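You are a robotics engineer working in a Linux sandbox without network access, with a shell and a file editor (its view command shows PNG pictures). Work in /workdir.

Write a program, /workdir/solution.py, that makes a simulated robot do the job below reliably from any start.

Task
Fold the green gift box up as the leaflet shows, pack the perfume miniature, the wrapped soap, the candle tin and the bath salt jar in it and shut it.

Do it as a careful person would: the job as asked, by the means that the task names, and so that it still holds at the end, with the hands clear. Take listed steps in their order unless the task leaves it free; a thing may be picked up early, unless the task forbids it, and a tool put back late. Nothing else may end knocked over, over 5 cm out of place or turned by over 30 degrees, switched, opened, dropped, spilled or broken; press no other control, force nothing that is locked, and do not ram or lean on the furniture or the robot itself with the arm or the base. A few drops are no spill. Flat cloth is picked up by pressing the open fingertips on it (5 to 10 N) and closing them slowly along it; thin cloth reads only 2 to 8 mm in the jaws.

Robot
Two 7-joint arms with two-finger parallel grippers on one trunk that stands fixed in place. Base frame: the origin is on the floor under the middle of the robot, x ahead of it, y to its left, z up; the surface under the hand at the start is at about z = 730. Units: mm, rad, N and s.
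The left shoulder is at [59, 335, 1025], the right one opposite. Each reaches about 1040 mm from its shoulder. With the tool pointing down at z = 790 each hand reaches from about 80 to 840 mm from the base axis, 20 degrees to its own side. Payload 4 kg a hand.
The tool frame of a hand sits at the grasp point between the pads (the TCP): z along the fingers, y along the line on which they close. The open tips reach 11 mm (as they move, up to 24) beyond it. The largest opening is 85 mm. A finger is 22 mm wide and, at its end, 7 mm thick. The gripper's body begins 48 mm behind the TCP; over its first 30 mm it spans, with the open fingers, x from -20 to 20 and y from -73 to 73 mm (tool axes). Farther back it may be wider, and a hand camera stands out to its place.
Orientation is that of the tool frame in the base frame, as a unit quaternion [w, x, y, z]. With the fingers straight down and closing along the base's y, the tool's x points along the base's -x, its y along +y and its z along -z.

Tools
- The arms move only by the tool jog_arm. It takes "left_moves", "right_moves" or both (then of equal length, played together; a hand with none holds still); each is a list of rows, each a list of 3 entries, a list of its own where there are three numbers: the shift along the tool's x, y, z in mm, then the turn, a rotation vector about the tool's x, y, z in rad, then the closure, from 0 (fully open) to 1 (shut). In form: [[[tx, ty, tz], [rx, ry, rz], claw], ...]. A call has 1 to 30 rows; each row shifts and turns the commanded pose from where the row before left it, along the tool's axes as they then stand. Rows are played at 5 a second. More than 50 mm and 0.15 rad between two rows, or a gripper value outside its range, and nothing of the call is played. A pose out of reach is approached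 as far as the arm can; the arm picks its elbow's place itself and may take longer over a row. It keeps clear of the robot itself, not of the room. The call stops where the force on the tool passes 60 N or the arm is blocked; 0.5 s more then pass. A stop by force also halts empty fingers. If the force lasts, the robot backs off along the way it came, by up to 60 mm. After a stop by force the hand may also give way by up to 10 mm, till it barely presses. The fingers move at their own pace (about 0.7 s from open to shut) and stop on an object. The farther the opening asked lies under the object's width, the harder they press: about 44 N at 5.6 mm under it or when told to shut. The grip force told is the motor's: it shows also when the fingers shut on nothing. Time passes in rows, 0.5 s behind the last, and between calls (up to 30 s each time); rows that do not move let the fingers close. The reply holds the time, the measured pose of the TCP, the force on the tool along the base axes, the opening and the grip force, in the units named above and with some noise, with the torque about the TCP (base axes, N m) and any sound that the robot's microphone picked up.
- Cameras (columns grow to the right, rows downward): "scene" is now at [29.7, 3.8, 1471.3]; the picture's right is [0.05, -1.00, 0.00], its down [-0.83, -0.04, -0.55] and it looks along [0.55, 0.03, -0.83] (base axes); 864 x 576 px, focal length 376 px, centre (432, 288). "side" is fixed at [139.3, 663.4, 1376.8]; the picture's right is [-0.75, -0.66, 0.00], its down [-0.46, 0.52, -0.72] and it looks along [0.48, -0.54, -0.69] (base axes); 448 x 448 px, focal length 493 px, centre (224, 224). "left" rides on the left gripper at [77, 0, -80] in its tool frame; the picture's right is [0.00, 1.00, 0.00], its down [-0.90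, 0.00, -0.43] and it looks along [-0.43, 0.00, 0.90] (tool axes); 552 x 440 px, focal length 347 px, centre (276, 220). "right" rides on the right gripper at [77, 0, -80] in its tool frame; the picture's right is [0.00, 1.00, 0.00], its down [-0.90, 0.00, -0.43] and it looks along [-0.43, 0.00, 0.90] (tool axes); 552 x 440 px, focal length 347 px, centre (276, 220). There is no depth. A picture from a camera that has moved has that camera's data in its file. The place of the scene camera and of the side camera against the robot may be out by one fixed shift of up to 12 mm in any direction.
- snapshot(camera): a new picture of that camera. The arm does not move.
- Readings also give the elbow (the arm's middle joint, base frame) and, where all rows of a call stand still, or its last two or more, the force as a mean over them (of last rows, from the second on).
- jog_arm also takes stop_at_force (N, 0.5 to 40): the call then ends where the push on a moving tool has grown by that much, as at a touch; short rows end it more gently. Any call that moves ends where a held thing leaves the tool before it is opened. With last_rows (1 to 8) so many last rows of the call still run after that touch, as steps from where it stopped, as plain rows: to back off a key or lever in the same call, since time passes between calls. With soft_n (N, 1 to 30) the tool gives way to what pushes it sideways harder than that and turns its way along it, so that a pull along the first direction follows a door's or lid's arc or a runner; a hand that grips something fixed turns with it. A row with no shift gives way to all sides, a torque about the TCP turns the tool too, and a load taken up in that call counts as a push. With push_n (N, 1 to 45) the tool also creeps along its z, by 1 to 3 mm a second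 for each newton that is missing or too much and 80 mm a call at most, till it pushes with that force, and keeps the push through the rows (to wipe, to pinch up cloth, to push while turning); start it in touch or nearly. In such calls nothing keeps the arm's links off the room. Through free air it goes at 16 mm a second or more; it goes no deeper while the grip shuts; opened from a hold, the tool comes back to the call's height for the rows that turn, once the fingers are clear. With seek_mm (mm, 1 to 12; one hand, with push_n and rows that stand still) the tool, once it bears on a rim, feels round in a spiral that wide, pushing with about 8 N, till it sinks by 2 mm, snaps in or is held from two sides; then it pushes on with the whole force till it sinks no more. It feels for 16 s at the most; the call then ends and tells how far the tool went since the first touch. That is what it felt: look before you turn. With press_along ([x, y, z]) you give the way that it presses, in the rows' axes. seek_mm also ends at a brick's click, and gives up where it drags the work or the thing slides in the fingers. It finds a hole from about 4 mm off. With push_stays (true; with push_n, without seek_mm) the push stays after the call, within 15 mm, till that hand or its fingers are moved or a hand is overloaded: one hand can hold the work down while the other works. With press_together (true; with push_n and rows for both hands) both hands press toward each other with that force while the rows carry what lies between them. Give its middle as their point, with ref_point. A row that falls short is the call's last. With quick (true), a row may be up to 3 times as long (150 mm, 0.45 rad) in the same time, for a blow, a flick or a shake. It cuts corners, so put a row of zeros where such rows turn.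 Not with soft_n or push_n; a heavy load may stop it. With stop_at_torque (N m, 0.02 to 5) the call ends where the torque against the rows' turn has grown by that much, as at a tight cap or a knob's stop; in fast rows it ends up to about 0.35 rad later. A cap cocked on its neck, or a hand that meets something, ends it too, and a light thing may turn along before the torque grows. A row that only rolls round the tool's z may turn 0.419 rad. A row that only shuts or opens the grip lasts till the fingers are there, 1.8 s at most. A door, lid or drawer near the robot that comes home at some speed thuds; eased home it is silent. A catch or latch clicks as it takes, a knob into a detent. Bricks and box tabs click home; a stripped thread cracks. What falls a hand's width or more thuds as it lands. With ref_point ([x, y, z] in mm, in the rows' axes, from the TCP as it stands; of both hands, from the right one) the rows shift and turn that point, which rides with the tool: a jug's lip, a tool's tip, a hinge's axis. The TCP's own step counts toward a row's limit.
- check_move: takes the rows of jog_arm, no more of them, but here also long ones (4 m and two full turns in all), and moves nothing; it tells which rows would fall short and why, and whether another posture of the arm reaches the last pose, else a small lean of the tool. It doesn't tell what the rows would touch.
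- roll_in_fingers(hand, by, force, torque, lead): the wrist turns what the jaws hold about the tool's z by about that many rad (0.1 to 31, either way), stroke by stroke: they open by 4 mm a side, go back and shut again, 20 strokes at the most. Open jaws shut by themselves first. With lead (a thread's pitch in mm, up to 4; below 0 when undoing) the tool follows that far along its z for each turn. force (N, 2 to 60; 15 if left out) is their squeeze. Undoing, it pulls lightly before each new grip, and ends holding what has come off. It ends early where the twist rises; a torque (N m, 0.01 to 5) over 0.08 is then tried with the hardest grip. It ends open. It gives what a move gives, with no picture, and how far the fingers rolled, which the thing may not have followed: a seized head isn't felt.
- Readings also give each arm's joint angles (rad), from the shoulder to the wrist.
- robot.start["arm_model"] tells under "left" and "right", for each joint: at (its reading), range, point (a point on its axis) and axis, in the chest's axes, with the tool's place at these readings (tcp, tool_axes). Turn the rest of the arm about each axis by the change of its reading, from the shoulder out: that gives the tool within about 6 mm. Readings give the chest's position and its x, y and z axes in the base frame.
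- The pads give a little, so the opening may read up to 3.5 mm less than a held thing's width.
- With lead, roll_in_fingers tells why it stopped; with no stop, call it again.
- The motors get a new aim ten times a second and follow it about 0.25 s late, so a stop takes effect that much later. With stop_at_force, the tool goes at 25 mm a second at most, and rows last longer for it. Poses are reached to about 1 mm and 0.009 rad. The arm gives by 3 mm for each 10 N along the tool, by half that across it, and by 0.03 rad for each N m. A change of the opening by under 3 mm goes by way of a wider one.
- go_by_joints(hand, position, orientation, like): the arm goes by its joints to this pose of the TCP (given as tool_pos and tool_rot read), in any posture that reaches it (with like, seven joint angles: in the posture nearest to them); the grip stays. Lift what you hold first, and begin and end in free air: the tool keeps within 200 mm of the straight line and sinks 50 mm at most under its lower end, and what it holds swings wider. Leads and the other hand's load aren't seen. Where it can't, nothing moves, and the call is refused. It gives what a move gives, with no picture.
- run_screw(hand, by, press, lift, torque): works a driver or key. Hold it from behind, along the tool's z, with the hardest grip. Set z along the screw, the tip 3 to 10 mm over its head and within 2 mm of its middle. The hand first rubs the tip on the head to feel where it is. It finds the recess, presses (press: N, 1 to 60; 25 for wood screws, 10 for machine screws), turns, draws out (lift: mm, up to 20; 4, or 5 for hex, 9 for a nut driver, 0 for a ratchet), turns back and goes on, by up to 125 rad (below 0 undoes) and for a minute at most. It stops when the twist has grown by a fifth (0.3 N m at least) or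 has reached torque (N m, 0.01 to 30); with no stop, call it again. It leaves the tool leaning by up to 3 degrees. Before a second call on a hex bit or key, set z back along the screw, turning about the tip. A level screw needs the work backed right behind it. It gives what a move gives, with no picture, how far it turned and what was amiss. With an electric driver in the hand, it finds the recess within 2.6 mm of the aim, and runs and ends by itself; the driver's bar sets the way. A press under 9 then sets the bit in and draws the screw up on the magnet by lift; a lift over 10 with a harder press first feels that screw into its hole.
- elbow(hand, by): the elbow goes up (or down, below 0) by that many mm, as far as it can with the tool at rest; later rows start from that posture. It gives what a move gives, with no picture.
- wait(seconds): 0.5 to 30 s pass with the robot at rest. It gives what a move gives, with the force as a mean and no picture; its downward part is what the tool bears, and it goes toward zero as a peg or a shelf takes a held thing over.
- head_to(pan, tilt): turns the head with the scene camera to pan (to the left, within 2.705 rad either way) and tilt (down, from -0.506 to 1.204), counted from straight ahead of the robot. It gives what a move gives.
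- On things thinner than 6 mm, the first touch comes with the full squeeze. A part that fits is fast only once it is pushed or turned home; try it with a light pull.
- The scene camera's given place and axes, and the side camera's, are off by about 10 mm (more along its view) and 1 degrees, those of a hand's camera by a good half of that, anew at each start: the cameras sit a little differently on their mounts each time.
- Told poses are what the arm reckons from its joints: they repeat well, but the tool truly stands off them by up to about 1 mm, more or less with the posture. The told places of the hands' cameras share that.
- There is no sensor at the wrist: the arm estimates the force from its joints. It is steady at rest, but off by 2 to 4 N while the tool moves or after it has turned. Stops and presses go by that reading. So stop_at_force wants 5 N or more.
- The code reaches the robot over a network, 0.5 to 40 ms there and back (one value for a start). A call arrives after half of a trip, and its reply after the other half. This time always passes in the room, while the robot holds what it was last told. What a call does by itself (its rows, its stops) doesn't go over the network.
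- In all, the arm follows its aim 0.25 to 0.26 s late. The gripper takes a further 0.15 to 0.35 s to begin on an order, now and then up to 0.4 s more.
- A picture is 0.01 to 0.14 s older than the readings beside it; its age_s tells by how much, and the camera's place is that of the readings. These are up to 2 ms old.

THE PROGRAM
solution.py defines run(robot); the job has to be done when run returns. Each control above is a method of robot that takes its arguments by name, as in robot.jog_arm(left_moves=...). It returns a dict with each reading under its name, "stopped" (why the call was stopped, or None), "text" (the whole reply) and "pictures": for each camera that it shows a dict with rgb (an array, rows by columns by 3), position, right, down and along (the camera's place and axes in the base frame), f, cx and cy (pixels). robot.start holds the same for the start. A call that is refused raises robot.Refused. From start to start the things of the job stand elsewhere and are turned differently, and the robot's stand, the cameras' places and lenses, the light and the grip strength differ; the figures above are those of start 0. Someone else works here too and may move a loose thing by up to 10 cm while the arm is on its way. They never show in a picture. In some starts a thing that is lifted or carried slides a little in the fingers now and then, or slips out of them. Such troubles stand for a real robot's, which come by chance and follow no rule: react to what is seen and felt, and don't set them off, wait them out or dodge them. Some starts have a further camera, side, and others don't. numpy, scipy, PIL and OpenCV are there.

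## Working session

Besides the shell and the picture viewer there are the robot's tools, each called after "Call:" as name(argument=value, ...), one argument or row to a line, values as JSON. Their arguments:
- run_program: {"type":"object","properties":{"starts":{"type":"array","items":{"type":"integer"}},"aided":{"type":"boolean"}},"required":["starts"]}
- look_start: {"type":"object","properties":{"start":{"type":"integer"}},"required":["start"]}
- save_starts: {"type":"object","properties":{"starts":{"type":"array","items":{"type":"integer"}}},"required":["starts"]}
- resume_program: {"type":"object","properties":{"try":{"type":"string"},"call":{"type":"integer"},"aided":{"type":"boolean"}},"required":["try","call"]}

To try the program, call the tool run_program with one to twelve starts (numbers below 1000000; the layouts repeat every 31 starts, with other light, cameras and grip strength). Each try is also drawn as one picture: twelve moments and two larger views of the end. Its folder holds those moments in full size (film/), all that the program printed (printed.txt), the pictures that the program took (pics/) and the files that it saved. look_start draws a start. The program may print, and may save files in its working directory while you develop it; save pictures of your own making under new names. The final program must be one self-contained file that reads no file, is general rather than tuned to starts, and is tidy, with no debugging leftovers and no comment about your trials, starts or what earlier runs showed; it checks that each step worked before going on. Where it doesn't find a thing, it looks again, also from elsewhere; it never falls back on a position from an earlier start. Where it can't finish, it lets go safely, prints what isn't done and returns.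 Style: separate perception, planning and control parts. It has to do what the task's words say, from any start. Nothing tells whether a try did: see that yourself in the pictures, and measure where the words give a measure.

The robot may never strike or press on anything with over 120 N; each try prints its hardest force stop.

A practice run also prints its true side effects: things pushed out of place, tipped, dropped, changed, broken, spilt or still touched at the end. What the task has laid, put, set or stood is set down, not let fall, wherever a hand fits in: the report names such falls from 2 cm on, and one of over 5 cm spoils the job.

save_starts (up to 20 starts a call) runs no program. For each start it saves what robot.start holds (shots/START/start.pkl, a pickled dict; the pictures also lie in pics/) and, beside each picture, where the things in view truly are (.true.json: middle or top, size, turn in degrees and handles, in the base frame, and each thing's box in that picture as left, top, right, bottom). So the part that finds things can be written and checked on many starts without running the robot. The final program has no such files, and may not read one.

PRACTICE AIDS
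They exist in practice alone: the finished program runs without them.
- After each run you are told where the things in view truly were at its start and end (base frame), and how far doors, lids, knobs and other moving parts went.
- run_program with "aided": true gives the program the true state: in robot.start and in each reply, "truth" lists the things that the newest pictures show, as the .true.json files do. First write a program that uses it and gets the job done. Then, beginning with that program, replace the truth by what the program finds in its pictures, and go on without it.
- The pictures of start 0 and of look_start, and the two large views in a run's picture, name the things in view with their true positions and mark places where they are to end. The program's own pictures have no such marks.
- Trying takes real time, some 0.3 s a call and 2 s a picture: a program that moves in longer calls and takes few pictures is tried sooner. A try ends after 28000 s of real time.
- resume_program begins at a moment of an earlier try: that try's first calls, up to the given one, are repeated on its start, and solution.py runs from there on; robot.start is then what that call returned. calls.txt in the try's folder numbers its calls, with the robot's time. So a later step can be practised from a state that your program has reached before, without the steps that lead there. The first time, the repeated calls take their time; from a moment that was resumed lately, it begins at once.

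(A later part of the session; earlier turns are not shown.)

```bash
cd /workdir && ls . src dev runs | head -150 && cat src/p0_head.py src/p1_model.py
```

```text
.:
dev
pics
runs
shots
solution.py
src
start0
v

dev:
e1.py
e10.py
e11.py
e12.py
e13.py
e14.py
e15.py
e16.py
e17.py
e18.py
e19.py
e2.py
e20.py
e21.py
e22.py
e23.py
e24.py
e25.py
e26.py
e27.py
e3.py
e4.py
e5.py
e6.py
e7.py
e8.py
e9.py
fitc.py
kin.py
lib0.py
log.sh
mont.py
mosaic.py
ops.py
pt.py
rect.py
show.sh
t1.py
tops.py

runs:
003_start6
004_start9
005_start22
006_start22
007_start22
008_start25
009_start25
010_start25
011_start25
012_start25
013_start25
014_start25
015_start22
016_start22
017_start22
018_start22
019_start22
020_start22
021_start22
022_start22
023_start22
024_start22
025_start22
026_start22
027_start22
028_start22
029_start22
030_start22
031_start22
032_start22
033_start22
034_start22
035_start22
036_start22
037_start22
038_start22
039_start22
040_start22
041_start22
042_start1
042_start13
042_start21
042_start5

src:
p0_head.py
p1_model.py
p2_percept.py
"""Fold the green gift box, pack the four goods in it and shut it.

Parts: model (the card blank and the goods), perception (cameras), planning (reach, clearance,
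where to put the box and the hands), control (arm motions) and the job (steps and their checks).
Units are mm, N and degrees unless a name says otherwise.
"""
import itertools

import cv2
import numpy as np
from scipy.optimize import least_squares
from scipy.spatial.transform import Rotation

TABLE_Z = 730.0
HANDS = ("left", "right")
UP = np.array([0.0, 0.0, 1.0])


class Trouble(Exception):
    """A step did not go as it should."""


def vec(*values):
    return np.array(values, float)


def unit(v):
    v = np.asarray(v, float)
    return v / np.maximum(np.linalg.norm(v, axis=-1, keepdims=True), 1e-9)


def turn(axis, degrees):
    return Rotation.from_rotvec(unit(axis) * np.radians(degrees)).as_matrix()


def heading(degrees):
    """Level unit vector at an angle from the x axis."""
    a = np.radians(degrees)
    return np.stack([np.cos(a), np.sin(a), np.zeros_like(a)], -1)


def bearing(v):
    v = np.asarray(v, float)
    return np.degrees(np.arctan2(v[..., 1], v[..., 0]))


def wrap(degrees, period=360.0):
    return (degrees + period / 2) % period - period / 2


def other(hand):
    return "right" if hand == "left" else "left"


def frame(pose):
    """Origin on the table and axes of a pose (x, y, yaw), or of an array of poses."""
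    pose = np.asarray(pose, float)
    x, y = heading(pose[..., 2]), heading(pose[..., 2] + 90)
    origin = np.concatenate([pose[..., :2], np.full(pose.shape[:-1] + (1,), TABLE_Z)], -1)
    return origin, np.stack([x, y, np.broadcast_to(UP, x.shape)], -1)


def to_base(pose, points):
    origin, axes = frame(pose)
    return origin + np.asarray(points, float) @ axes.T


def to_local(pose, points):
    origin, axes = frame(pose)
    return (np.asarray(points, float) - origin) @ axes


# ======================================================================================
# Model. Box frame: origin on the table under the floor's middle, +y toward the lid.
# ======================================================================================

CARD = 3.0


def _mirrored(half):
    return list(half) + [(-x, y) for x, y in reversed(half)]


def _panels():
    """name: (parent, point on the hinge, way from the hinge into the panel, flat outline)"""
    panels = {
        "floor": (None, None, None, _mirrored([(96.5, -76.5), (96.5, 76.5)])),
        "front wall": ("floor", (0, -76.5), (0, -1), _mirrored([(98, -114.5), (98, -76.5)])),
        "wall top": ("front wall", (0, -114.5), (0, -1), _mirrored([(98, -121.5), (98, -114.5)])),
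        "inner wall": ("wall top", (0, -121.5), (0, -1), _mirrored(
            [(36, -158), (37, -161), (71, -161), (72, -158), (91, -158), (94, -121.5)])),
        "back wall": ("floor", (0, 76.5), (0, 1), _mirrored([(96.5, 76.5), (96.5, 114.5)])),
        "lid": ("back wall", (0, 114.5), (0, 1), _mirrored([(92.7, 114.5), (92.7, 258.6)])),
        "flap": ("lid", (0, 257.7), (0, 1), _mirrored([(87.4, 257.7), (75.7, 288.1)])),
    }
    for name, s in (("left", -1), ("right", 1)):
        def sided(outline):
            return [(s * x, y) for x, y in outline]
        panels[name + " side"] = ("floor", (s * 96.5, 0), (s, 0), sided(
            [(96.5, -73.3), (134.8, -73.3), (134.8, 73.3), (96.5, 73.3)]))
        panels[name + " front ear"] = (name + " side", (0, -73.3), (0, -1), sided(
            [(99.3, -73.3), (99.3, -122.5), (123, -122.5), (132.9, -103), (132.9, -73.3)]))
        panels[name + " back ear"] = (name + " side", (0, 73.3), (0, 1), sided(
            [(99.3, 73.3), (132.9, 73.3), (132.9, 99.4), (123, 118.9), (99.3, 118.9)]))
        panels[name + " wing"] = ("lid", (s * 92, 0), (s, 0), sided(
            [(92, 120.8), (103.3, 125.6), (112.7, 136), (122.1, 154), (122.1, 240.1), (92, 251.9)]))
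    return panels


PANELS = _panels()


def panel_frames(angles):
    """For each panel the turn and shift that take flat points (z from mid-card) to the box frame."""
    frames = {}
    for name, (parent, hinge, way, _) in PANELS.items():
        if parent is None:
            frames[name] = np.eye(3), UP * CARD / 2
            continue
        rot, shift = frames[parent]
        fold = turn(np.cross(vec(*way, 0), UP), angles.get(name, 0.0))
        hinge = vec(*hinge, 0)
        frames[name] = rot @ fold, shift + rot @ (hinge - fold @ hinge)
    return frames


class Blank:
    """The flat card: which panel lies where, and points along the panels' edges."""

    NAMES = list(PANELS)
    CORNER, SCALE = vec(-140, -170), 2.0

    def __init__(self):
        self.map = np.full((940, 560), -1, np.int16)
        for index, name in enumerate(self.NAMES):
            outline = (np.array(PANELS[name][3]) - self.CORNER) * self.SCALE - 0.5
            cv2.fillPoly(self.map, [np.round(outline * 8).astype(np.int32)], index, shift=3)
        owner, points, normals = [], [], []
        for index, name in enumerate(self.NAMES):
            outline = np.array(PANELS[name][3], float)
            following = np.roll(outline, -1, 0)
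            spin = np.sign(np.sum(outline[:, 0] * following[:, 1] - outline[:, 1] * following[:, 0]))
            for a, b in zip(outline, following):
                length = np.linalg.norm(b - a)
                if length > 8:
                    for s in np.linspace(3, length - 3, int(length / 4)):
                        owner.append(index)
                        points.append([*(a + (b - a) * s / length), 0])
                        normals.append(spin * vec(b[1] - a[1], a[0] - b[0], 0) / length)
        self.owner, self.points, self.normals = np.array(owner), np.array(points), np.array(normals)
        self.is_cut = self.panel_at(self.points + self.normals * 0.9) < 0

    def panel_at(self, flat):
        col, row = np.floor((flat[..., :2] - self.CORNER) * self.SCALE).astype(int).T
        inside = (col >= 0) & (col < self.map.shape[1]) & (row >= 0) & (row < self.map.shape[0])
        return np.where(inside, self.map[row * inside, col * inside], -1)

    def placed(self, pose, angles):
        """Turns and shifts of all panels in the base frame, in the order of NAMES."""
        origin, axes = frame(pose)
        frames = panel_frames(angles)
        return (np.array([axes @ frames[n][0] for n in self.NAMES]),
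                np.array([origin + axes @ frames[n][1] for n in self.NAMES]))

    def first_hit(self, rots, shifts, eye, rays):
        """Distance along each ray to the nearest panel (inf where there is none)."""
        nearest = np.full(len(rays), np.inf)
        for index, (rot, shift) in enumerate(zip(rots, shifts)):
            start, way = (eye - shift) @ rot, rays @ rot
            slope = np.where(np.abs(way[:, 2]) < 1e-6, 1e-6, way[:, 2])
            for face in (-CARD / 2, CARD / 2):
                far = (face - start[2]) / slope
                hit = (far > 0) & (self.panel_at(start + way * far[:, None]) == index)
                nearest = np.where(hit, np.minimum(nearest, far), nearest)
        return nearest


BLANK = Blank()
TIP = 24.0      # shut fingertips beyond the grasp point
WRIST = 309.5   # wrist's middle behind the grasp point


def hand_balls(opening=0.0):
    """Balls (x, y, z, radius) in the tool frame that wrap a hand up to its wrist."""
    balls = [(0, 0, -90, 42), (0, 0, -130, 44), (0, 0, -175, 46), (0, 0, -220, 46), (0, 0, -265, 46),
             (0, 0, -WRIST, 50), (-40, 0, -103, 21)]
    for s in (-1, 1):
        balls += [(0, s * (opening / 2 + 3), 14, 11), (0, s * (opening / 2 + 3), -3, 13),
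                  (0, s * (opening / 2 + 4), -24, 20), (0, s * (22 + opening / 4), -46, 22),
                  (0, s * (42 + opening / 8), -63, 22), (82, s * 24, -99, 23)]
    return np.array(balls, float)
```

```bash
cd /workdir && cat src/p2_percept.py && cat dev/pt.py dev/t1.py
```

```text
# ======================================================================================
# Perception
# ======================================================================================

class Camera:
    """What is learnt about one camera: its colour cast and the error of its told place."""

    def __init__(self, name):
        self.name = name
        self.gains = None
        self.mount = np.zeros(6)    # shift (mm) and turn (degrees) in the camera's own axes
        self.spread = vec(12, 12, 15, 1.2, 1.2, 1.2) if name == "scene" else vec(7, 7, 7, 0.8, 0.8, 0.8)

    def balance(self, rgb):
        """Take the white table, the largest bright area, as neutral."""
        pixels = rgb[::3, ::3].reshape(-1, 3) + 1.0
        pixels = pixels[(pixels[:, 1] < 1.4 * pixels[:, 0]) & (pixels.max(1) < 254)]
        pixels = pixels[pixels.sum(1) >= np.percentile(pixels.sum(1), 60)]
        self.gains = np.median(pixels[:, 1:2] / pixels, 0)


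class View:
    """One picture, with the balls of the robot that may hide things in it."""

    def __init__(self, camera, picture, balls):
        self.camera, self.balls = camera, balls
        if camera.gains is None:
            camera.balance(picture["rgb"])
        self.rgb = (picture["rgb"] * camera.gains).astype(np.float32)
        self.told_eye = np.array(picture["position"], float)
        told = np.stack([picture["right"], picture["down"], picture["along"]], 1)
        self.told_axes = Rotation.from_matrix(told).as_matrix()
        self.f, self.centre = picture["f"], vec(picture["cx"], picture["cy"]) - 0.5
        self.size = vec(*self.rgb.shape[1::-1])
        self.green = self.rgb[..., 1] - self.rgb[..., 0]
        self.light = self.rgb[..., 1] + self.rgb[..., 0] + 16

    def place(self, mount=None):
        mount = self.camera.mount if mount is None else mount
        return (self.told_eye + self.told_axes @ mount[:3],
                self.told_axes @ Rotation.from_rotvec(np.radians(mount[3:])).as_matrix())

    def project(self, points, mount=None):
        eye, axes = self.place(mount)
        local = (points - eye) @ axes
        return self.centre + self.f * local[..., :2] / np.maximum(local[..., 2:], 1.0)

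    def rays(self, pixels):
        flat = (pixels - self.centre) / self.f
        return unit(np.concatenate([flat, np.ones_like(flat[..., :1])], -1)) @ self.place()[1].T

    def shows(self, points, margin=4):
        """Whether points lie in the picture and are not hidden by the robot."""
        pixels, eye = self.project(points), self.place()[0]
        seen = np.all((pixels > margin) & (pixels < self.size - 1 - margin), -1)
        reach, rays = np.linalg.norm(points - eye, axis=-1), unit(points - eye)
        for *middle, radius in self.balls:
            offset = middle - eye
            span = offset @ offset
            if span > (radius + 12) ** 2:
                along = rays @ offset
                seen &= (along < 0) | (along > reach) | (span - along ** 2 > (radius + 3) ** 2)
        return seen

    def sample(self, image, pixels):
        grid = pixels.reshape(-1, pixels.shape[-2], 2).astype(np.float32)
        values = cv2.remap(image, grid, None, cv2.INTER_LINEAR, borderMode=cv2.BORDER_REPLICATE)
        return values.reshape(pixels.shape[:-1] + image.shape[2:])

    def from_above(self, middle, half, step, z):
        """The picture laid on a level plane: colours, where they are valid, and each cell's place."""
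        ticks = np.arange(-half, half + step / 2, step)
        x, y = np.meshgrid(middle[0] + ticks, middle[1] + ticks)
        points = np.stack([x, y, np.full_like(x, z)], -1)
        return self.sample(self.rgb, self.project(points)), self.shows(points, 0), points


def greenness(rgb):
    """About 1 on the card and 0 on everything that is not green."""
    red, green, blue = np.moveaxis(rgb, -1, 0)
    return np.clip((green - np.maximum(red, blue - 3)) / (green + 12) / 0.1 - 0.6, 0, 1)


def best_match(image, valid, template):
    """Highest score of a signed template on a 0..1 image, and the cell of the template's middle."""
    signed = np.where(valid, 2 * image - 1, 0).astype(np.float32)
    scores = cv2.filter2D(signed, -1, template.astype(np.float32), borderType=cv2.BORDER_CONSTANT)
    cell = np.unravel_index(np.argmax(scores), scores.shape)
    return scores[cell] / np.abs(template).sum(), cell


def search_box(view, angles, middle, half, yaws):
    """Coarse pose of the box by its green shape: (score, pose)."""
    step, size = 4.0, 90
    rgb, valid, points = view.from_above(middle, half + 300, step, TABLE_Z + CARD)
    green, eye, found = greenness(rgb), view.place()[0], []
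    for yaw in yaws:
        shape = np.zeros((2 * size + 1,) * 2, np.uint8)
        for name, rot, shift in zip(BLANK.NAMES, *BLANK.placed(vec(*middle[:2], yaw), angles)):
            corners = np.array(PANELS[name][3]) @ rot[:, :2].T + shift
            corners = eye + (corners - eye) * (TABLE_Z + CARD - eye[2]) / (corners[:, 2:] - eye[2])
            cells = (corners[:, :2] - middle[:2]) / step + size
            cv2.fillPoly(shape, [np.round(cells).astype(np.int32)], 1)
        ring = cv2.dilate(shape, np.ones((13, 13), np.uint8)) - shape
        score, cell = best_match(green, valid, shape / shape.sum() - ring / ring.sum())
        found.append((score, vec(*points[cell][:2], yaw)))
    return max(found, key=lambda f: f[0])


class Outline:
    """The points of the model at which a view should show green end."""

    def __init__(self, view, pose, angles):
        self.view = view
        rots, shifts = BLANK.placed(pose, angles)
        eye = view.place()[0]
        rot, shift = rots[BLANK.owner], shifts[BLANK.owner]
        middle = np.einsum("nij,nj->ni", rot, BLANK.points) + shift
        outward = np.einsum("nij,nj->ni", rot, BLANK.normals)
        facing = np.sum(unit(eye - middle) * rot[:, :, 2], 1)
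        face = np.sign(facing)[:, None] * CARD / 2
        points = middle + face * rot[:, :, 2]
        pixels = view.project(points)
        along = unit(view.project(points + np.cross(outward, rot[:, :, 2])) - pixels)
        normals = along[:, ::-1] * [1, -1]
        normals *= np.sign(np.sum(normals * (view.project(points + outward) - pixels), 1))[:, None]
        reach = np.linalg.norm(points - eye, axis=1)
        rim = np.sum(normals * (view.project(middle - face * rot[:, :, 2]) - pixels), 1)
        inner = BLANK.first_hit(rots, shifts, eye, view.rays(pixels - 2 * normals))
        own = BLANK.first_hit(rots, shifts, eye, unit(points - outward - eye))
        beyond = [BLANK.first_hit(rots, shifts, eye, view.rays(pixels + (np.maximum(rim, 0)[:, None] + d) * normals))
                  for d in (2, 4)]
        open_behind = np.isinf(beyond[0]) & np.isinf(beyond[1])
        shows_rim = BLANK.is_cut & (rim > 2.0) & (beyond[0] > reach + 6)
        keep = (view.shows(points) & (np.abs(facing) > 0.12) & (own > reach - 3) & np.isfinite(inner)
                & ((open_behind & (BLANK.is_cut | (rim < 0.3))) | shows_rim))
        self.owner, self.flat = BLANK.owner[keep], (BLANK.points + face * UP)[keep]
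        self.pixels, self.normals, self.scale = pixels[keep], normals[keep], reach[keep] / view.f

    def measure(self, span):
        """Look within span (mm) across each point for the end of green; set `targets` and `found`."""
        self.found, self.targets = np.zeros(len(self.pixels), bool), self.pixels
        if not len(self.pixels):
            return self
        limit = np.maximum(span / self.scale, 1.5)
        steps = np.arange(-np.ceil(limit.max()) - 3, np.ceil(limit.max()) + 3.1, 0.5)
        line = self.pixels[:, None] + steps[None, :, None] * self.normals[:, None]
        beside = (self.normals[:, ::-1] * [1, -1])[:, None] * 1.5
        green, light = (sum(self.view.sample(image, line + k * beside) for k in (-1, 0, 1))
                        for image in (self.view.green, self.view.light))
        drop = green[:, :-4] - green[:, 4:]
        hue = green / light
        inside, outside, offsets = hue[:, :-10], hue[:, 10:], steps[5:-5]
        fit = (inside > 0.13) & (outside < 0.62 * inside) & (np.abs(offsets) <= limit[:, None])
        merit = np.where(fit, drop[:, 3:-3] * (1 - 0.4 * (offsets / limit[:, None]) ** 2), 0)
        best = np.argmax(merit, 1)
        rows = np.arange(len(best))
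        around = np.maximum(drop[rows[:, None], best[:, None] + np.arange(7)], 0)
        around = np.maximum(around - 0.4 * around[:, 3:4], 0)
        offset = offsets[best] + 0.5 * (around @ np.arange(-3, 4)) / np.maximum(around.sum(1), 1e-6)
        self.found = merit[rows, best] > 12
        self.targets = self.pixels + offset[:, None] * self.normals
        return self

    def misses(self, rots, shifts, mount=None):
        """Distances (pixels) from the found edges to the model's."""
        points = np.einsum("nij,nj->ni", rots[self.owner], self.flat) + shifts[self.owner]
        return np.sum((self.view.project(points, mount) - self.targets) * self.normals, 1)[self.found]


def fit_box(views, pose, angles, free=(), cameras=(), spans=(8, 4, 2, 1.5)):
    """Refine the pose, the hinges named in `free` and the mounts of `cameras` on the edges in the views."""
    pose, angles = np.array(pose, float), dict(angles)
    start = np.concatenate([pose, [angles.get(n, 0.0) for n in free], np.zeros(6 * len(cameras))])
    spread = np.concatenate([[40, 40, 20], np.full(len(free), 12.0)] + [c.spread for c in cameras])

    def unpack(x):
        mounts = dict(zip(cameras, x[3 + len(free):].reshape(-1, 6)))
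        return x[:3], {**angles, **dict(zip(free, x[3:]))}, mounts

    def residuals(x):
        at, folds, mounts = unpack(x)
        rots, shifts = BLANK.placed(at, folds)
        return np.concatenate([o.misses(rots, shifts, mounts.get(o.view.camera)) for o in outlines])

    x = np.concatenate([start[:3 + len(free)]] + [c.mount for c in cameras])
    for span in spans:
        outlines = [Outline(view, pose, angles).measure(span) for view in views]
        width = np.concatenate([np.maximum(span / 3 / o.scale[o.found], 0.5) for o in outlines])
        if len(width) < 20:
            break
        miss = residuals(x)
        slopes = np.stack([(residuals(x + step) - miss) / 0.02 for step in np.eye(len(x)) * 0.02], 1)
        change = np.zeros(len(x))
        for _ in range(8):
            weight = 1 / (1 + ((miss + slopes @ change) / width) ** 2) / 2
            normal = slopes.T @ (slopes * weight[:, None]) + np.diag(spread ** -2.0)
            change = -np.linalg.solve(normal, slopes.T @ (weight * miss) + (x - start) / spread ** 2)
        x = x + change
        pose, angles, mounts = unpack(x)
        for camera, mount in mounts.items():
            camera.mount = mount
    return pose, angles, [Outline(view, pose, angles).measure(1.5) for view in views]


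def agreement(outlines, panels=None):
    """How many of the expected edge points were found, and how many were expected."""
    wanted = [BLANK.NAMES.index(n) for n in panels or BLANK.NAMES]
    found = np.concatenate([o.found[np.isin(o.owner, wanted)] for o in outlines])
    return int(found.sum()), len(found)


import sys,glob,json,time,pickle,os
import numpy as np
np.set_printoptions(suppress=True,precision=2,linewidth=200)
exec(''.join(open(f).read() for f in sorted(glob.glob('/workdir/src/p[0-3]*.py'))))
def pic(f):
    c=json.load(open(f.replace('.png','.json'))); c['rgb']=cv2.imread(f)[:,:,::-1].copy(); return c
def ownballs(p,w=0):
    ax=np.stack([p['right'],p['down'],p['along']],1); M=np.array([[0,-.9,-.43],[1,0,0],[0,-.43,.9]]); M=Rotation.from_matrix(M).as_matrix()
    R=ax@M.T; t=np.array(p['position'])-R@[77,0,-80]; b=hand_balls(w); return np.c_[b[:,:3]@R.T+t,b[:,3]]
def draw(o,sc=1.5):
    im=cv2.resize(np.clip(o.view.rgb,0,255).astype(np.uint8),None,fx=sc,fy=sc)
    for p,t,f in zip(o.pixels,o.targets,o.found):
        cv2.circle(im,tuple(np.round(((p+.5)*sc-.5)*8).astype(int)),8,(255,255,0) if f else (255,0,0),-1,cv2.LINE_AA,3)
    return im
def sheet(ims,cols,f='/workdir/v/m.png'):
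    h=max(i.shape[0] for i in ims); w=max(i.shape[1] for i in ims); W=np.zeros((h*((len(ims)+cols-1)//cols),w*cols,3),np.uint8)
    for k,i in enumerate(ims): W[k//cols*h:k//cols*h+i.shape[0],k%cols*w:k%cols*w+i.shape[1]]=i
    cv2.imwrite(f,W[:,:,::-1])
def calib(s):
    d=f'/workdir/runs/042_start{s}/pics/'; C={n:Camera(n) for n in('scene','left','right')}
    sc=View(C['scene'],pic(sorted(glob.glob(d+'*scene.png'))[1]),[]); t=time.time()
    score,pose=search_box(sc,{},vec(550,80),350,np.arange(-180,180,5)); pose,_,o=fit_box([sc],pose,{},spans=(15,8,4)); print('coarse',score,pose,agreement(o),time.time()-t)
    V=[]
    for h in HANDS:
        if h=='left' and s==1: pass
        for f in sorted(glob.glob(d+f'*_{h}.png'))[1:4]:
            p=pic(f); V.append(View(C[h],p,ownballs(p)))
    return C,sc,V,pose
exec(open('/workdir/dev/pt.py').read())
from collections import defaultdict
R=defaultdict(list)
for s in(13,21,1,5):
    C,sc,V,pose=calib(s); O=[]
    for h in HANDS:
        vs=[v for v in V if v.camera.name==h]
        if not vs: continue
        t=time.time(); p,_,o=fit_box(vs,pose,{},cameras=[C[h]],spans=(30,20,12,8,4,2,1.5)); O+=o
        r,sh=BLANK.placed(p,{}); print(s,h,p,C[h].mount,agreement(o),np.array([x.misses(r,sh).std() for x in o]),C[h].gains,round(time.time()-t,1))
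        for x in o:
            x.measure(2.5); m=x.misses(r,sh); eye=x.view.place()[0]
            rays=x.view.rays(x.targets[x.found]); P=to_local(p,eye+rays*((733-eye[2])/rays[:,2:]))
            for f,q,ow in zip(x.flat[x.found],P,x.owner[x.found]):
                i=np.argmin(np.linalg.norm(BLANK.points[:,:2]-f[:2],axis=1)+100*(BLANK.owner!=ow)); n=BLANK.normals[i]
                R[(BLANK.NAMES[ow].replace('left ','').replace('right ',''),round(abs(n[0]),2),round(n[1],2))].append((abs(f[0]),f[1],(q-f)[:2]@n[:2],np.sign(f[0])))
for k,v in sorted(R.items()):
    v=np.array(v); 
    for grp in ([v] if k[0]!='inner wall' or k[1]>0.1 else [v[v[:,1]<-160],v[v[:,1]>-160]]):
        v=grp; u=v[:,0] if np.ptp(v[:,0])>np.ptp(v[:,1]) else v[:,1]; 
        if np.ptp(u)==0: continue
        c=np.polyfit(u,v[:,2],1); print(k,len(v),'x %.0f..%.0f y %.0f..%.0f'%(v[:,0].min(),v[:,0].max(),v[:,1].min(),v[:,1].max()),'out %.2f -> %.2f'%tuple(np.polyval(c,[u.min(),u.max()])),'L/R %.2f %.2f'%(v[v[:,3]<0,2].mean(),v[v[:,3]>0,2].mean()),'sd %.2f'%v[:,2].std())
```

```bash
cd /workdir && cat dev/lib0.py dev/ops.py dev/kin.py
```

```text
import numpy as np, time, json
from scipy.spatial.transform import Rotation as Rot
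np.set_printoptions(suppress=True,precision=1,linewidth=200)
def quat2R(q): return Rot.from_quat([q[1],q[2],q[3],q[0]]).as_matrix()
def rx(d): return Rot.from_euler('x',d,degrees=True).as_matrix()
def ry(d): return Rot.from_euler('y',d,degrees=True).as_matrix()
def rz(d): return Rot.from_euler('z',d,degrees=True).as_matrix()
DOWN=np.diag([-1.,1,-1])
class Arms:
    def __init__(s,robot):
        s.r=robot; s.last=robot.start; s.cmd={}; s.claw={}
        for h in('left','right'):
            s.sync(h); s.claw[h]=float(np.clip(1-robot.start[h+'_grip_width']/85.,0,1))
    def meas(s,h): return np.array(s.last[h+'_tool_pos'],float),quat2R(s.last[h+'_tool_rot'])
    def sync(s,h): s.cmd[h]=s.meas(h)
    def force(s,h): return np.array(s.last[h+'_force'])
    def run(s,paths,**kw):
        """paths: hand -> list of (p,R,claw) one a row"""
        n=max(len(v) for v in paths.values())
        for i in range(0,n,30):
            a={}
            for h,P in paths.items():
                P=P+[P[-1]]*(n-len(P)); p,R=s.cmd[h]; rows=[]
                for q,Q,c in P[i:i+30]:
                    rows.append([(R.T@(q-p)).tolist(),Rot.from_matrix(R.T@Q).as_rotvec().tolist(),float(c)]); p,R=q,Q
                a[h+'_moves']=rows; s.cmd[h]=(p,R); s.claw[h]=c
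            s.last=s.r.jog_arm(**a,**kw)
            if s.last['stopped']:
                print('STOPPED',s.last['stopped'][:90])
                for h in paths: s.sync(h)
                return False
            bad=False
            for h in paths:
                p,R=s.meas(h); e=np.linalg.norm(p-s.cmd[h][0]); ea=Rot.from_matrix(R.T@s.cmd[h][1]).magnitude()
                if e>40 or 'out of reach' in s.last['text']:
                    bad=True; print('SHORT',h,e,ea,[l for l in s.last['text'].split('\n') if ': [' not in l and 'grip_' not in l]); s.sync(h)
            if bad: raise Short()
        return True
    def line(s,h,p=None,R=None,c=None,step=45,ast=0.14,n=None,frm=None):
        p0,R0,c0=frm if frm is not None else (*s.cmd[h],s.claw[h])
        p=p0 if p is None else np.array(p,float); R=R0 if R is None else R; c=c0 if c is None else c
        rv=Rot.from_matrix(R0.T@R).as_rotvec()
        n=n or max(1,int(np.ceil(max(np.linalg.norm(p-p0)/step,np.linalg.norm(rv)/ast))))
        return [(p0+(p-p0)*k/n,R0@Rot.from_rotvec(rv*k/n).as_matrix(),c) for k in range(1,n+1)]
    def go(s,h,p=None,R=None,c=None,step=45,ast=0.14,n=None,**kw):
        return s.run({h:s.line(h,p,R,c,step,ast,n)},**kw)
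def truth(A): return {t['name'].replace('green gift box ',''):t for t in A.last['truth']}
def boxpose(A):
    b=truth(A)['green gift box']; return np.array([b['centre'][0],b['centre'][1],730.]),rz(b['yaw'])
ORD=['left side','right side','left front ear','right front ear','left back ear','right back ear','front wall','wall top','inner wall','back wall','lid','left lid wing','right lid wing','lid flap']
SH=["Ls","Rs","Lfe","Rfe","Lbe","Rbe","FW","WT","IW","BW","Lid","Lw","Rw","Fl"]; HIDE=set()
def state(A,tag='',B=None):
    T=truth(A); b=T.get('green gift box')
    s='%-8s t%.0f '%(tag,A.last['clock'])+("box %d,%d,%d %d t%d "%(*b['centre'],b['yaw'],b['tilt']) if b else '')+' '.join(f"{k}={T[n]['now']:.0f}" for k,n in zip(SH,ORD) if n in T and k not in HIDE and abs(T[n]["now"])>0.5)
    for h in('left','right'):
        p,R=A.meas(h); F=A.force(h)
        if B is not None: p=B[1].T@(p+R[:,2]*24-B[0]); F=B[1].T@F
        s+=" |%s %.1f,%.1f,%.1f F%.0f,%.0f,%.0f"%(h[0],*p,*F)+(" w%.0f"%A.last[h+'_grip_width'] if A.last[h+'_grip_width']>0.5 else '')
    print(s, [l for l in A.last['text'].split('\n') if ': [' not in l and 'grip_' not in l and 'clock' not in l and 'stopped' not in l] or '')
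def tool(zdir,ydir):
    z=np.array(zdir,float); z/=np.linalg.norm(z); y=np.array(ydir,float); y-=z*(y@z); y/=np.linalg.norm(y); return np.c_[np.cross(y,z),y,z]
import builtins
_log=open('log.txt','w')
def print(*a,**k): builtins.print(*a,file=_log,flush=True,**k)

def yawed(A,h,p,psi,c=None,psi0=None):
    """path to a vertical pose, turning the way that the wrist allows"""
    p0,R0=A.cmd[h]; a0=np.degrees(np.arctan2(-R0[1,0],-R0[0,0])); a0=(a0-360 if a0>40 else a0) if h=='right' else (a0+360 if a0<-40 else a0)
    n=max(1,int(abs(psi-a0)/60)+1); out=[]; f=(p0,R0,A.claw[h])
    for k in range(1,n+1):
        seg=A.line(h,p0+(np.array(p)-p0)*k/n,rz(a0+(psi-a0)*k/n)@DOWN,c,frm=f); out+=seg; f=seg[-1]
    return out
def R2q(R):
    q=Rot.from_matrix(R).as_quat(); return [q[3],q[0],q[1],q[2]]
def posture(A,h,p,R):
    """go by joints to a pose, elbow up, wrist roll within its range"""
    sg=1 if h=='left' else -1
    j1=-sg*np.arctan2(p[1]-sg*330,p[0]-60); psi=np.arctan2(-R[1,0],-R[0,0])
    j7=(np.pi-sg*psi-j1+np.pi)%(2*np.pi)-np.pi
    like=[j1+0.0,0.5,-0.0,1.5,0.0,1.1,float(np.clip(j7,-2.9,2.9))]
    A.last=A.r.go_by_joints(hand=h,position=list(map(float,p)),orientation=R2q(R),like=like); A.sync(h)
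    print('posture',h,np.round(like,2).tolist(),A.last[h+'_joint angles'],A.last['stopped'],A.last['clock'])
class Short(Exception): pass

def tipgo(A,B,h,t,R=None,**kw):
    R=A.cmd[h][1] if R is None else R
    return A.go(h,B[0]+B[1]@np.array(t,float)-R[:,2]*24,R,**kw)
def press(A,h,N,it=3):
    for _ in range(it):
        F=A.force(h); e=F-[0,0,N]
        if np.linalg.norm(e)<2.5: break
        A.go(h,A.cmd[h][0]+0.5*e,step=4)
def tips(A,B,h,pts,R=None,c=None):
    R=A.cmd[h][1] if R is None else R
    return [(B[0]+B[1]@np.array(t,float)-R[:,2]*24,R,A.claw[h] if c is None else c) for t in pts]
Z=np.array([0,0,1.]); GIVE=0.6
def lean(d,deg):
    """rotation that leans an upright hand's top toward the level direction d"""
    d=np.array([d[0],d[1],0.]); return Rot.from_rotvec(np.cross(Z,d/np.linalg.norm(d))*np.radians(deg)).as_matrix()
def hand(cam,ld=None,deg=0):
    """upright hand, camera toward the level direction cam"""
    R=rz(np.degrees(np.arctan2(cam[1],cam[0]))+180)@DOWN
    return lean(ld,deg)@R if deg else R
def psi_of(h,R):
    a=Rot.from_matrix(R@DOWN.T).as_quat(); a=np.degrees(2*np.arctan2(a[2],a[3]))
    return (a+15)%360-15 if h=='left' else (a-15)%360-345
def turnpath(A,h,p,R,c=None):
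    p0,R0=A.cmd[h]; a0,a1=psi_of(h,R0),psi_of(h,R)
    t0=Rot.from_matrix(R0@(rz(a0)@DOWN).T).as_rotvec(); t1=Rot.from_matrix(R@(rz(a1)@DOWN).T).as_rotvec()
    n=int(max(np.linalg.norm(p-p0)/45,(abs(np.radians(a1-a0))+np.linalg.norm(t1-t0))/0.135))+1
    return [(p0+(p-p0)*s,Rot.from_rotvec(t0+(t1-t0)*s).as_matrix()@rz(a0+(a1-a0)*s)@DOWN,A.claw[h] if c is None else c) for s in np.arange(1,n+1)/n]
def Wd(B,t): return B[0]+B[1]@np.array(t,float)
def up(A,hs,z=110):
    P={}
    for h in hs:
        p,R=A.cmd[h]; t=(p+R[:,2]*24)[2]-730
        if t<z-1: P[h]=A.line(h,p+Z*(z-t),step=25)
    if P: A.run(P)
def over(A,B,tg,z=110):
    """tg: hand -> (xy in box frame, R in box frame[, claw])"""
    up(A,tg,z)
    A.run({h:turnpath(A,h,Wd(B,[v[0][0],v[0][1],z])-(B[1]@v[1])[:,2]*24,B[1]@v[1],v[2] if len(v)>2 else 1) for h,v in tg.items()})
def tip(A,B,h):
    p,R=A.meas(h); return B[1].T@(p+R[:,2]*24-B[0])
def hold(A,B,h,xy,N):
    tipgo(A,B,h,[*xy,16],step=30); tipgo(A,B,h,[*xy,1],step=4); press(A,h,N)
def ev(out,d):
    a=np.radians(d); return out*np.cos(a)+Z*np.sin(a), -out*np.sin(a)+Z*np.cos(a)
def raise_flap(A,B,h,H,out,L,N=16,T=7,top=65):
    H=np.array([*H,0.]); out=np.array([*out,0.]); o=out*10.6
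    tipgo(A,B,h,H+o+out*(L+8)+Z*8,step=30); tipgo(A,B,h,H+o+out*(L+8)-Z*0.5,step=3)
    tipgo(A,B,h,H+o+out*(L-GIVE*N)-Z*0.5,step=4); state(A,'in',B)
    pts=[]
    for d in np.linspace(0,top,17)[1:]:
        e,t=ev(out,d); pts.append(H+o+e*(L-GIVE*N*np.interp(d,[0,25,65],[1,.88,.56]))+t*GIVE*T*np.interp(d,[0,14,25,40],[0,.57,.86,1]))
    A.run({h:tips(A,B,h,pts)}); state(A,'arc',B)
    tipgo(A,B,h,H+o+out*(L+5)+Z*(L*0.8),step=10); state(A,'off',B)
def overfold(A,B,h,H,out,L,target,T=7,r=None):
    H=np.array([*H,1.5]); out=np.array([*out,0.]); o=out*10.6; r=r or L*0.72
    def P(d,T=T):
        e,t=ev(out,d); return H+o+e*r-t*1.5+t*GIVE*T
    tipgo(A,B,h,H+o+out*(L+5)+Z*5,step=12)
    # edge against the finger's face, then the finger's corner against the wall
    pts=[H+o+out*(L*np.cos(np.radians(d))-GIVE*T)+Z*(5+(r-5)*(d-25)/65) for d in np.linspace(25,90,9)]
    pts+=[P(d) for d in np.arange(98,target-3,8)]+[P(target-3)]
    A.run({h:tips(A,B,h,pts)})
    for _ in range(5):
        c=tip(A,boxpose(A),h)-H-o; u,z=c@out,c[2]; a=np.degrees(np.arctan2(z,u)+np.arcsin(1.5/np.hypot(u,z))); state(A,'ov %.0f'%a,B)
        if a>target-1.5: break
        A.go(h,A.cmd[h][0]+B[1]@ev(out,a)[1]*min(6,np.radians(target-a)*r*1.5+0.5),step=3)
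    A.run({h:tips(A,B,h,[P(d,0) for d in np.arange(target-10,70,-15)]+[H+o+out*22+Z*r])}); state(A,'rest',B)
def fold_ear(A,B,h,sx,sy,target=150,r=27,z=8):
    H=np.array([96.5*sx,73.3*sy,z]); R=B[1].T@A.cmd[h][1]
    def P(d,F=2):
        a=np.radians(d); e=np.array([-sx*np.sin(a),sy*np.cos(a),0]); n=np.array([sx*np.cos(a),sy*np.sin(a),0])
        C=np.array([R[:,0]*a*i+R[:,1]*b*j for a,b in((11,6.5),(7.5,12.5)) for i in(1,-1) for j in(1,-1)])
        return H+e*r+n*(1.5+(C@n).max()-GIVE*F)+Z*np.interp(d,[20,110],[0,6])
    tipgo(A,B,h,H+[sx*45,-sy*8,0],step=25)
    A.run({h:tips(A,B,h,[P(d) for d in np.linspace(-65,target,19)])}); state(A,'ear',B)
    A.run({h:tips(A,B,h,[P(d,0) for d in np.linspace(target-15,50,6)])}); state(A,'rest',B)
def crease(A,B,h,H,out,r,target=150,T=20,secs=4):
    H=np.array([*H,1.5]); out=np.array([*out,0.]); o=out*10.6
    def P(d,T):
        e,t=ev(out,d); return H+o+e*r-t*1.5+t*GIVE*T
    A.run({h:tips(A,B,h,[P(d,np.interp(d,[80,135,target],[4,7,T])) for d in np.linspace(80,target,8)])})
    A.last=A.r.wait(seconds=secs); state(A,'held',B)
    A.run({h:tips(A,B,h,[P(d,0) for d in np.linspace(target-10,70,5)]+[H+o+out*20+Z*r])}); state(A,'rest',B)
def lift_chain(A,B,h,x=0,N=9,T=3):
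    H=np.array([x,-76.5,0]); out=np.array([0,-1.,0]); o=out*10.6; L=81.5
    tipgo(A,B,h,H+o+out*(L+8)+Z*8,step=30); tipgo(A,B,h,H+o+out*(L+8)-Z*0.5,step=3)
    tipgo(A,B,h,H+o+out*(L-GIVE*N)-Z*0.5,step=4); state(A,'in',B)
    pts=[]
    for d in np.linspace(0,60,19)[1:]:
        e,t=ev(out,d); pts.append(H+o+e*(L-GIVE*N)+t*GIVE*T*np.interp(d,[0,14,25,40],[0,.57,.86,1]))
    A.run({h:tips(A,B,h,pts)}); state(A,'arc',B)
def resync(A,h,dz=45):
    A.go(h,A.cmd[h][0]+Z*dz,step=15); A.last=A.r.wait(seconds=0.5); A.sync(h)
def cmdtip(A,B,h):
    p,R=A.cmd[h]; return B[1].T@(p+R[:,2]*24-B[0])
def raise2(A,B,h,H,out,L,N=16,top=62,lead=7):
    H=np.array([*H,0.]); out=np.array([*out,0.]); o=out*10.6; F=lambda:B[1].T@A.force(h)
    tipgo(A,B,h,H+o+out*(L+8)+Z*8,step=30); tipgo(A,B,h,H+o+out*(L+8)-Z*2,step=4)
    z0=tip(A,B,h)[2]; H[2]=z0; state(A,'table',B)
    tipgo(A,B,h,H+o+out*(L+6)+Z*1,n=1); F0=F(); d=0.6*N
    for _ in range(4):
        tipgo(A,B,h,H+o+out*(L-d)+Z*0.5,step=4); f=(F()-F0)@out; state(A,'in %.0f'%f,B)
        if f>N-2: break
        d+=min(8,0.75*(N-f))
    Lm=(tip(A,B,h)-H-o)@out; give=Lm-(L-d); print('L',Lm,'give',give)
    pts=[]
    for a in np.linspace(0,top,15)[1:]:
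        e,t=ev(out,a); pts.append(H+o+Z*0.5+e*(L-give*np.interp(a,[0,25,65],[1,.88,.5]))+out*(Lm-L)+t*lead*np.interp(a,[0,14,25],[0,.7,1]))
    A.run({h:tips(A,B,h,pts)}); state(A,'arc',B)
    tipgo(A,B,h,H+o+out*(L+5)+Z*(L*0.8),step=10); state(A,'off',B)
def fold(A,w,H,out,L,N,secs,target=150):
    raise2(A,boxpose(A),w,H,out,L,N); B=boxpose(A); T=6
    H3=np.array([*H,1.5]); o3=np.array([*out,0.]); r=L*0.7
    tipgo(A,B,w,H3+o3*(L+15.6)+Z*5,step=12)
    A.run({w:tips(A,B,w,[H3+o3*(10.6+L*np.cos(np.radians(d))-GIVE*T)+Z*(5+(r-5)*(d-25)/65) for d in np.linspace(25,80,8)])}); state(A,'80',B)
    crease(A,B,w,H,out,r,target=target,T=14,secs=secs)
def lidpt(a,th,d):
    """point on the lid's outer face, d from its hinge"""
    a,b=np.radians(a),np.radians(a+th)
    return np.array([0,76.5+38*np.cos(a)+d*np.cos(b)+1.5*np.sin(b),1.5+38*np.sin(a)+d*np.sin(b)-1.5*np.cos(b)])
def bwang(A):
    T=truth(A); B=boxpose(A)
    if 'back wall' in T: return T['back wall']['now']
    if 'lid' in T:
        p=B[1].T@(np.array(T['lid']['pivot'])-B[0]); return np.degrees(np.arctan2(p[2]-1.3,p[1]-76.5))
    return np.nan
def follow(A,B,h,K,x=0,n=4,snap=()):
    """keys: back wall angle, lid angle, d, dz, lean"""
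    K=np.array(K,float)
    for k in range(1,len(K)):
        pts=[]; m=max(n,int(abs(K[k][4]-K[k-1][4])/7)+1)
        for s in np.arange(1,m+1)/m:
            a,th,d,dz,ln=K[k-1]+s*(K[k]-K[k-1]); R=B[1]@hand([0,1],[0,1],ln)
            pts.append((Wd(B,lidpt(a,th,d)+[x,0,dz])-R@[-10.6,0,24],R,1))
        A.run({h:pts}); state(A,'%d/%d/%d a=%.0f'%(*K[k][:3],bwang(A)),B)
        if k in snap: A.r.snapshot(camera='side')
def unhold(A,h,z=60):
    A.go(h,A.meas(h)[0]+Z*2,step=8); up(A,[h],z)
def ear2(A,B,h,sx,sy,start=-65,target=160,r=27,z=10,F=5,secs=4):
    H=np.array([96.5*sx,73.3*sy,z]); R=B[1].T@A.cmd[h][1]
    def P(d,F=2):
        a=np.radians(d); e=np.array([-sx*np.sin(a),sy*np.cos(a),0]); n=np.array([sx*np.cos(a),sy*np.sin(a),0])
        C=np.array([R[:,0]*a*i+R[:,1]*b*j for a,b in((11,6.5),(7.5,12.5)) for i in(1,-1) for j in(1,-1)])
        return H+e*r+n*(1.5+(C@n).max()-GIVE*F)+Z*np.interp(d,[20,110],[0,6])
    tipgo(A,B,h,P(start,0),step=20)
    A.run({h:tips(A,B,h,[P(d,np.interp(d,[140,target],[2,F])) for d in np.linspace(start,target,int((target-start)/12)+1)])})
    A.last=A.r.wait(seconds=secs); state(A,'ear',B)
    A.run({h:tips(A,B,h,[P(d,0) for d in np.linspace(target-15,70,6)])}); state(A,'rest',B)
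def cornerf(A,B,h,pts,tag,x=0):
    R=A.cmd[h][1]; A.run({h:[(Wd(B,[x,q[0],q[1]])-R@[-10.6,0,24],R,1) for q in pts]}); state(A,'%s a=%.0f'%(tag,bwang(A)),B)
def corner(A,B,h,pts,ln,tag,x=0):
    P=[]
    for q in pts:
        R=B[1]@hand([0,1],[0,1],(q[2] if len(q)>2 else ln)+1e-6); P.append((Wd(B,[x,q[0],q[1]])-R@[-10.6,0,24],R,1))
    A.run({h:P}); p,R=A.meas(h); c=B[1].T@(p+R@[-10.6,0,24]-B[0]); state(A,'%s a=%.0f c%.1f,%.1f'%(tag,bwang(A),c[1],c[2]),B)
import numpy as np
from scipy.spatial.transform import Rotation as Rot
class Kin:
    def __init__(s,start,h):
        m=start['arm_model'][h]; s.at=np.array(m['at']); s.rng=np.array(m['range'])
        C=np.array(start['chest axes']).T; c=np.array(start['chest position'])
        s.pt=np.array(m['point'])@C.T+c; s.ax=np.array(m['axis'])@C.T; s.ax/=np.linalg.norm(s.ax,axis=1)[:,None]
        s.tcp=C@np.array(m['tcp'])+c; s.R=C@np.array(m['tool_axes']).T
    def fk(s,q):
        R=np.eye(3); t=np.zeros(3); P=[];A=[]
        for i in range(7):
            P.append(R@s.pt[i]+t); A.append(R@s.ax[i])
            Q=Rot.from_rotvec(s.ax[i]*(q[i]-s.at[i])).as_matrix()
            t=R@(s.pt[i]-Q@s.pt[i])+t; R=R@Q
        return R@s.tcp+t,R@s.R,np.array(P),np.array(A)
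    def ik(s,p,R,q,ref=None,it=100):
        q=np.array(q,float)
        for _ in range(it):
            x,Q,P,A=s.fk(q); e=np.r_[(p-x)/300,Rot.from_matrix(R@Q.T).as_rotvec()]
            J=np.r_[np.cross(A,x-P).T/300,A.T]; Ji=J.T@np.linalg.inv(J@J.T+1e-4*np.eye(6))
            d=Ji@e
            if ref is not None: d+=(np.eye(7)-Ji@J)@(0.2*(ref-q)*np.array([1,1,1,0,0.3,0,0]))
            q+=d*min(1,0.3/np.abs(d).max())
            if np.abs(d).max()<1e-4: break
        return q,np.linalg.norm(e)
```

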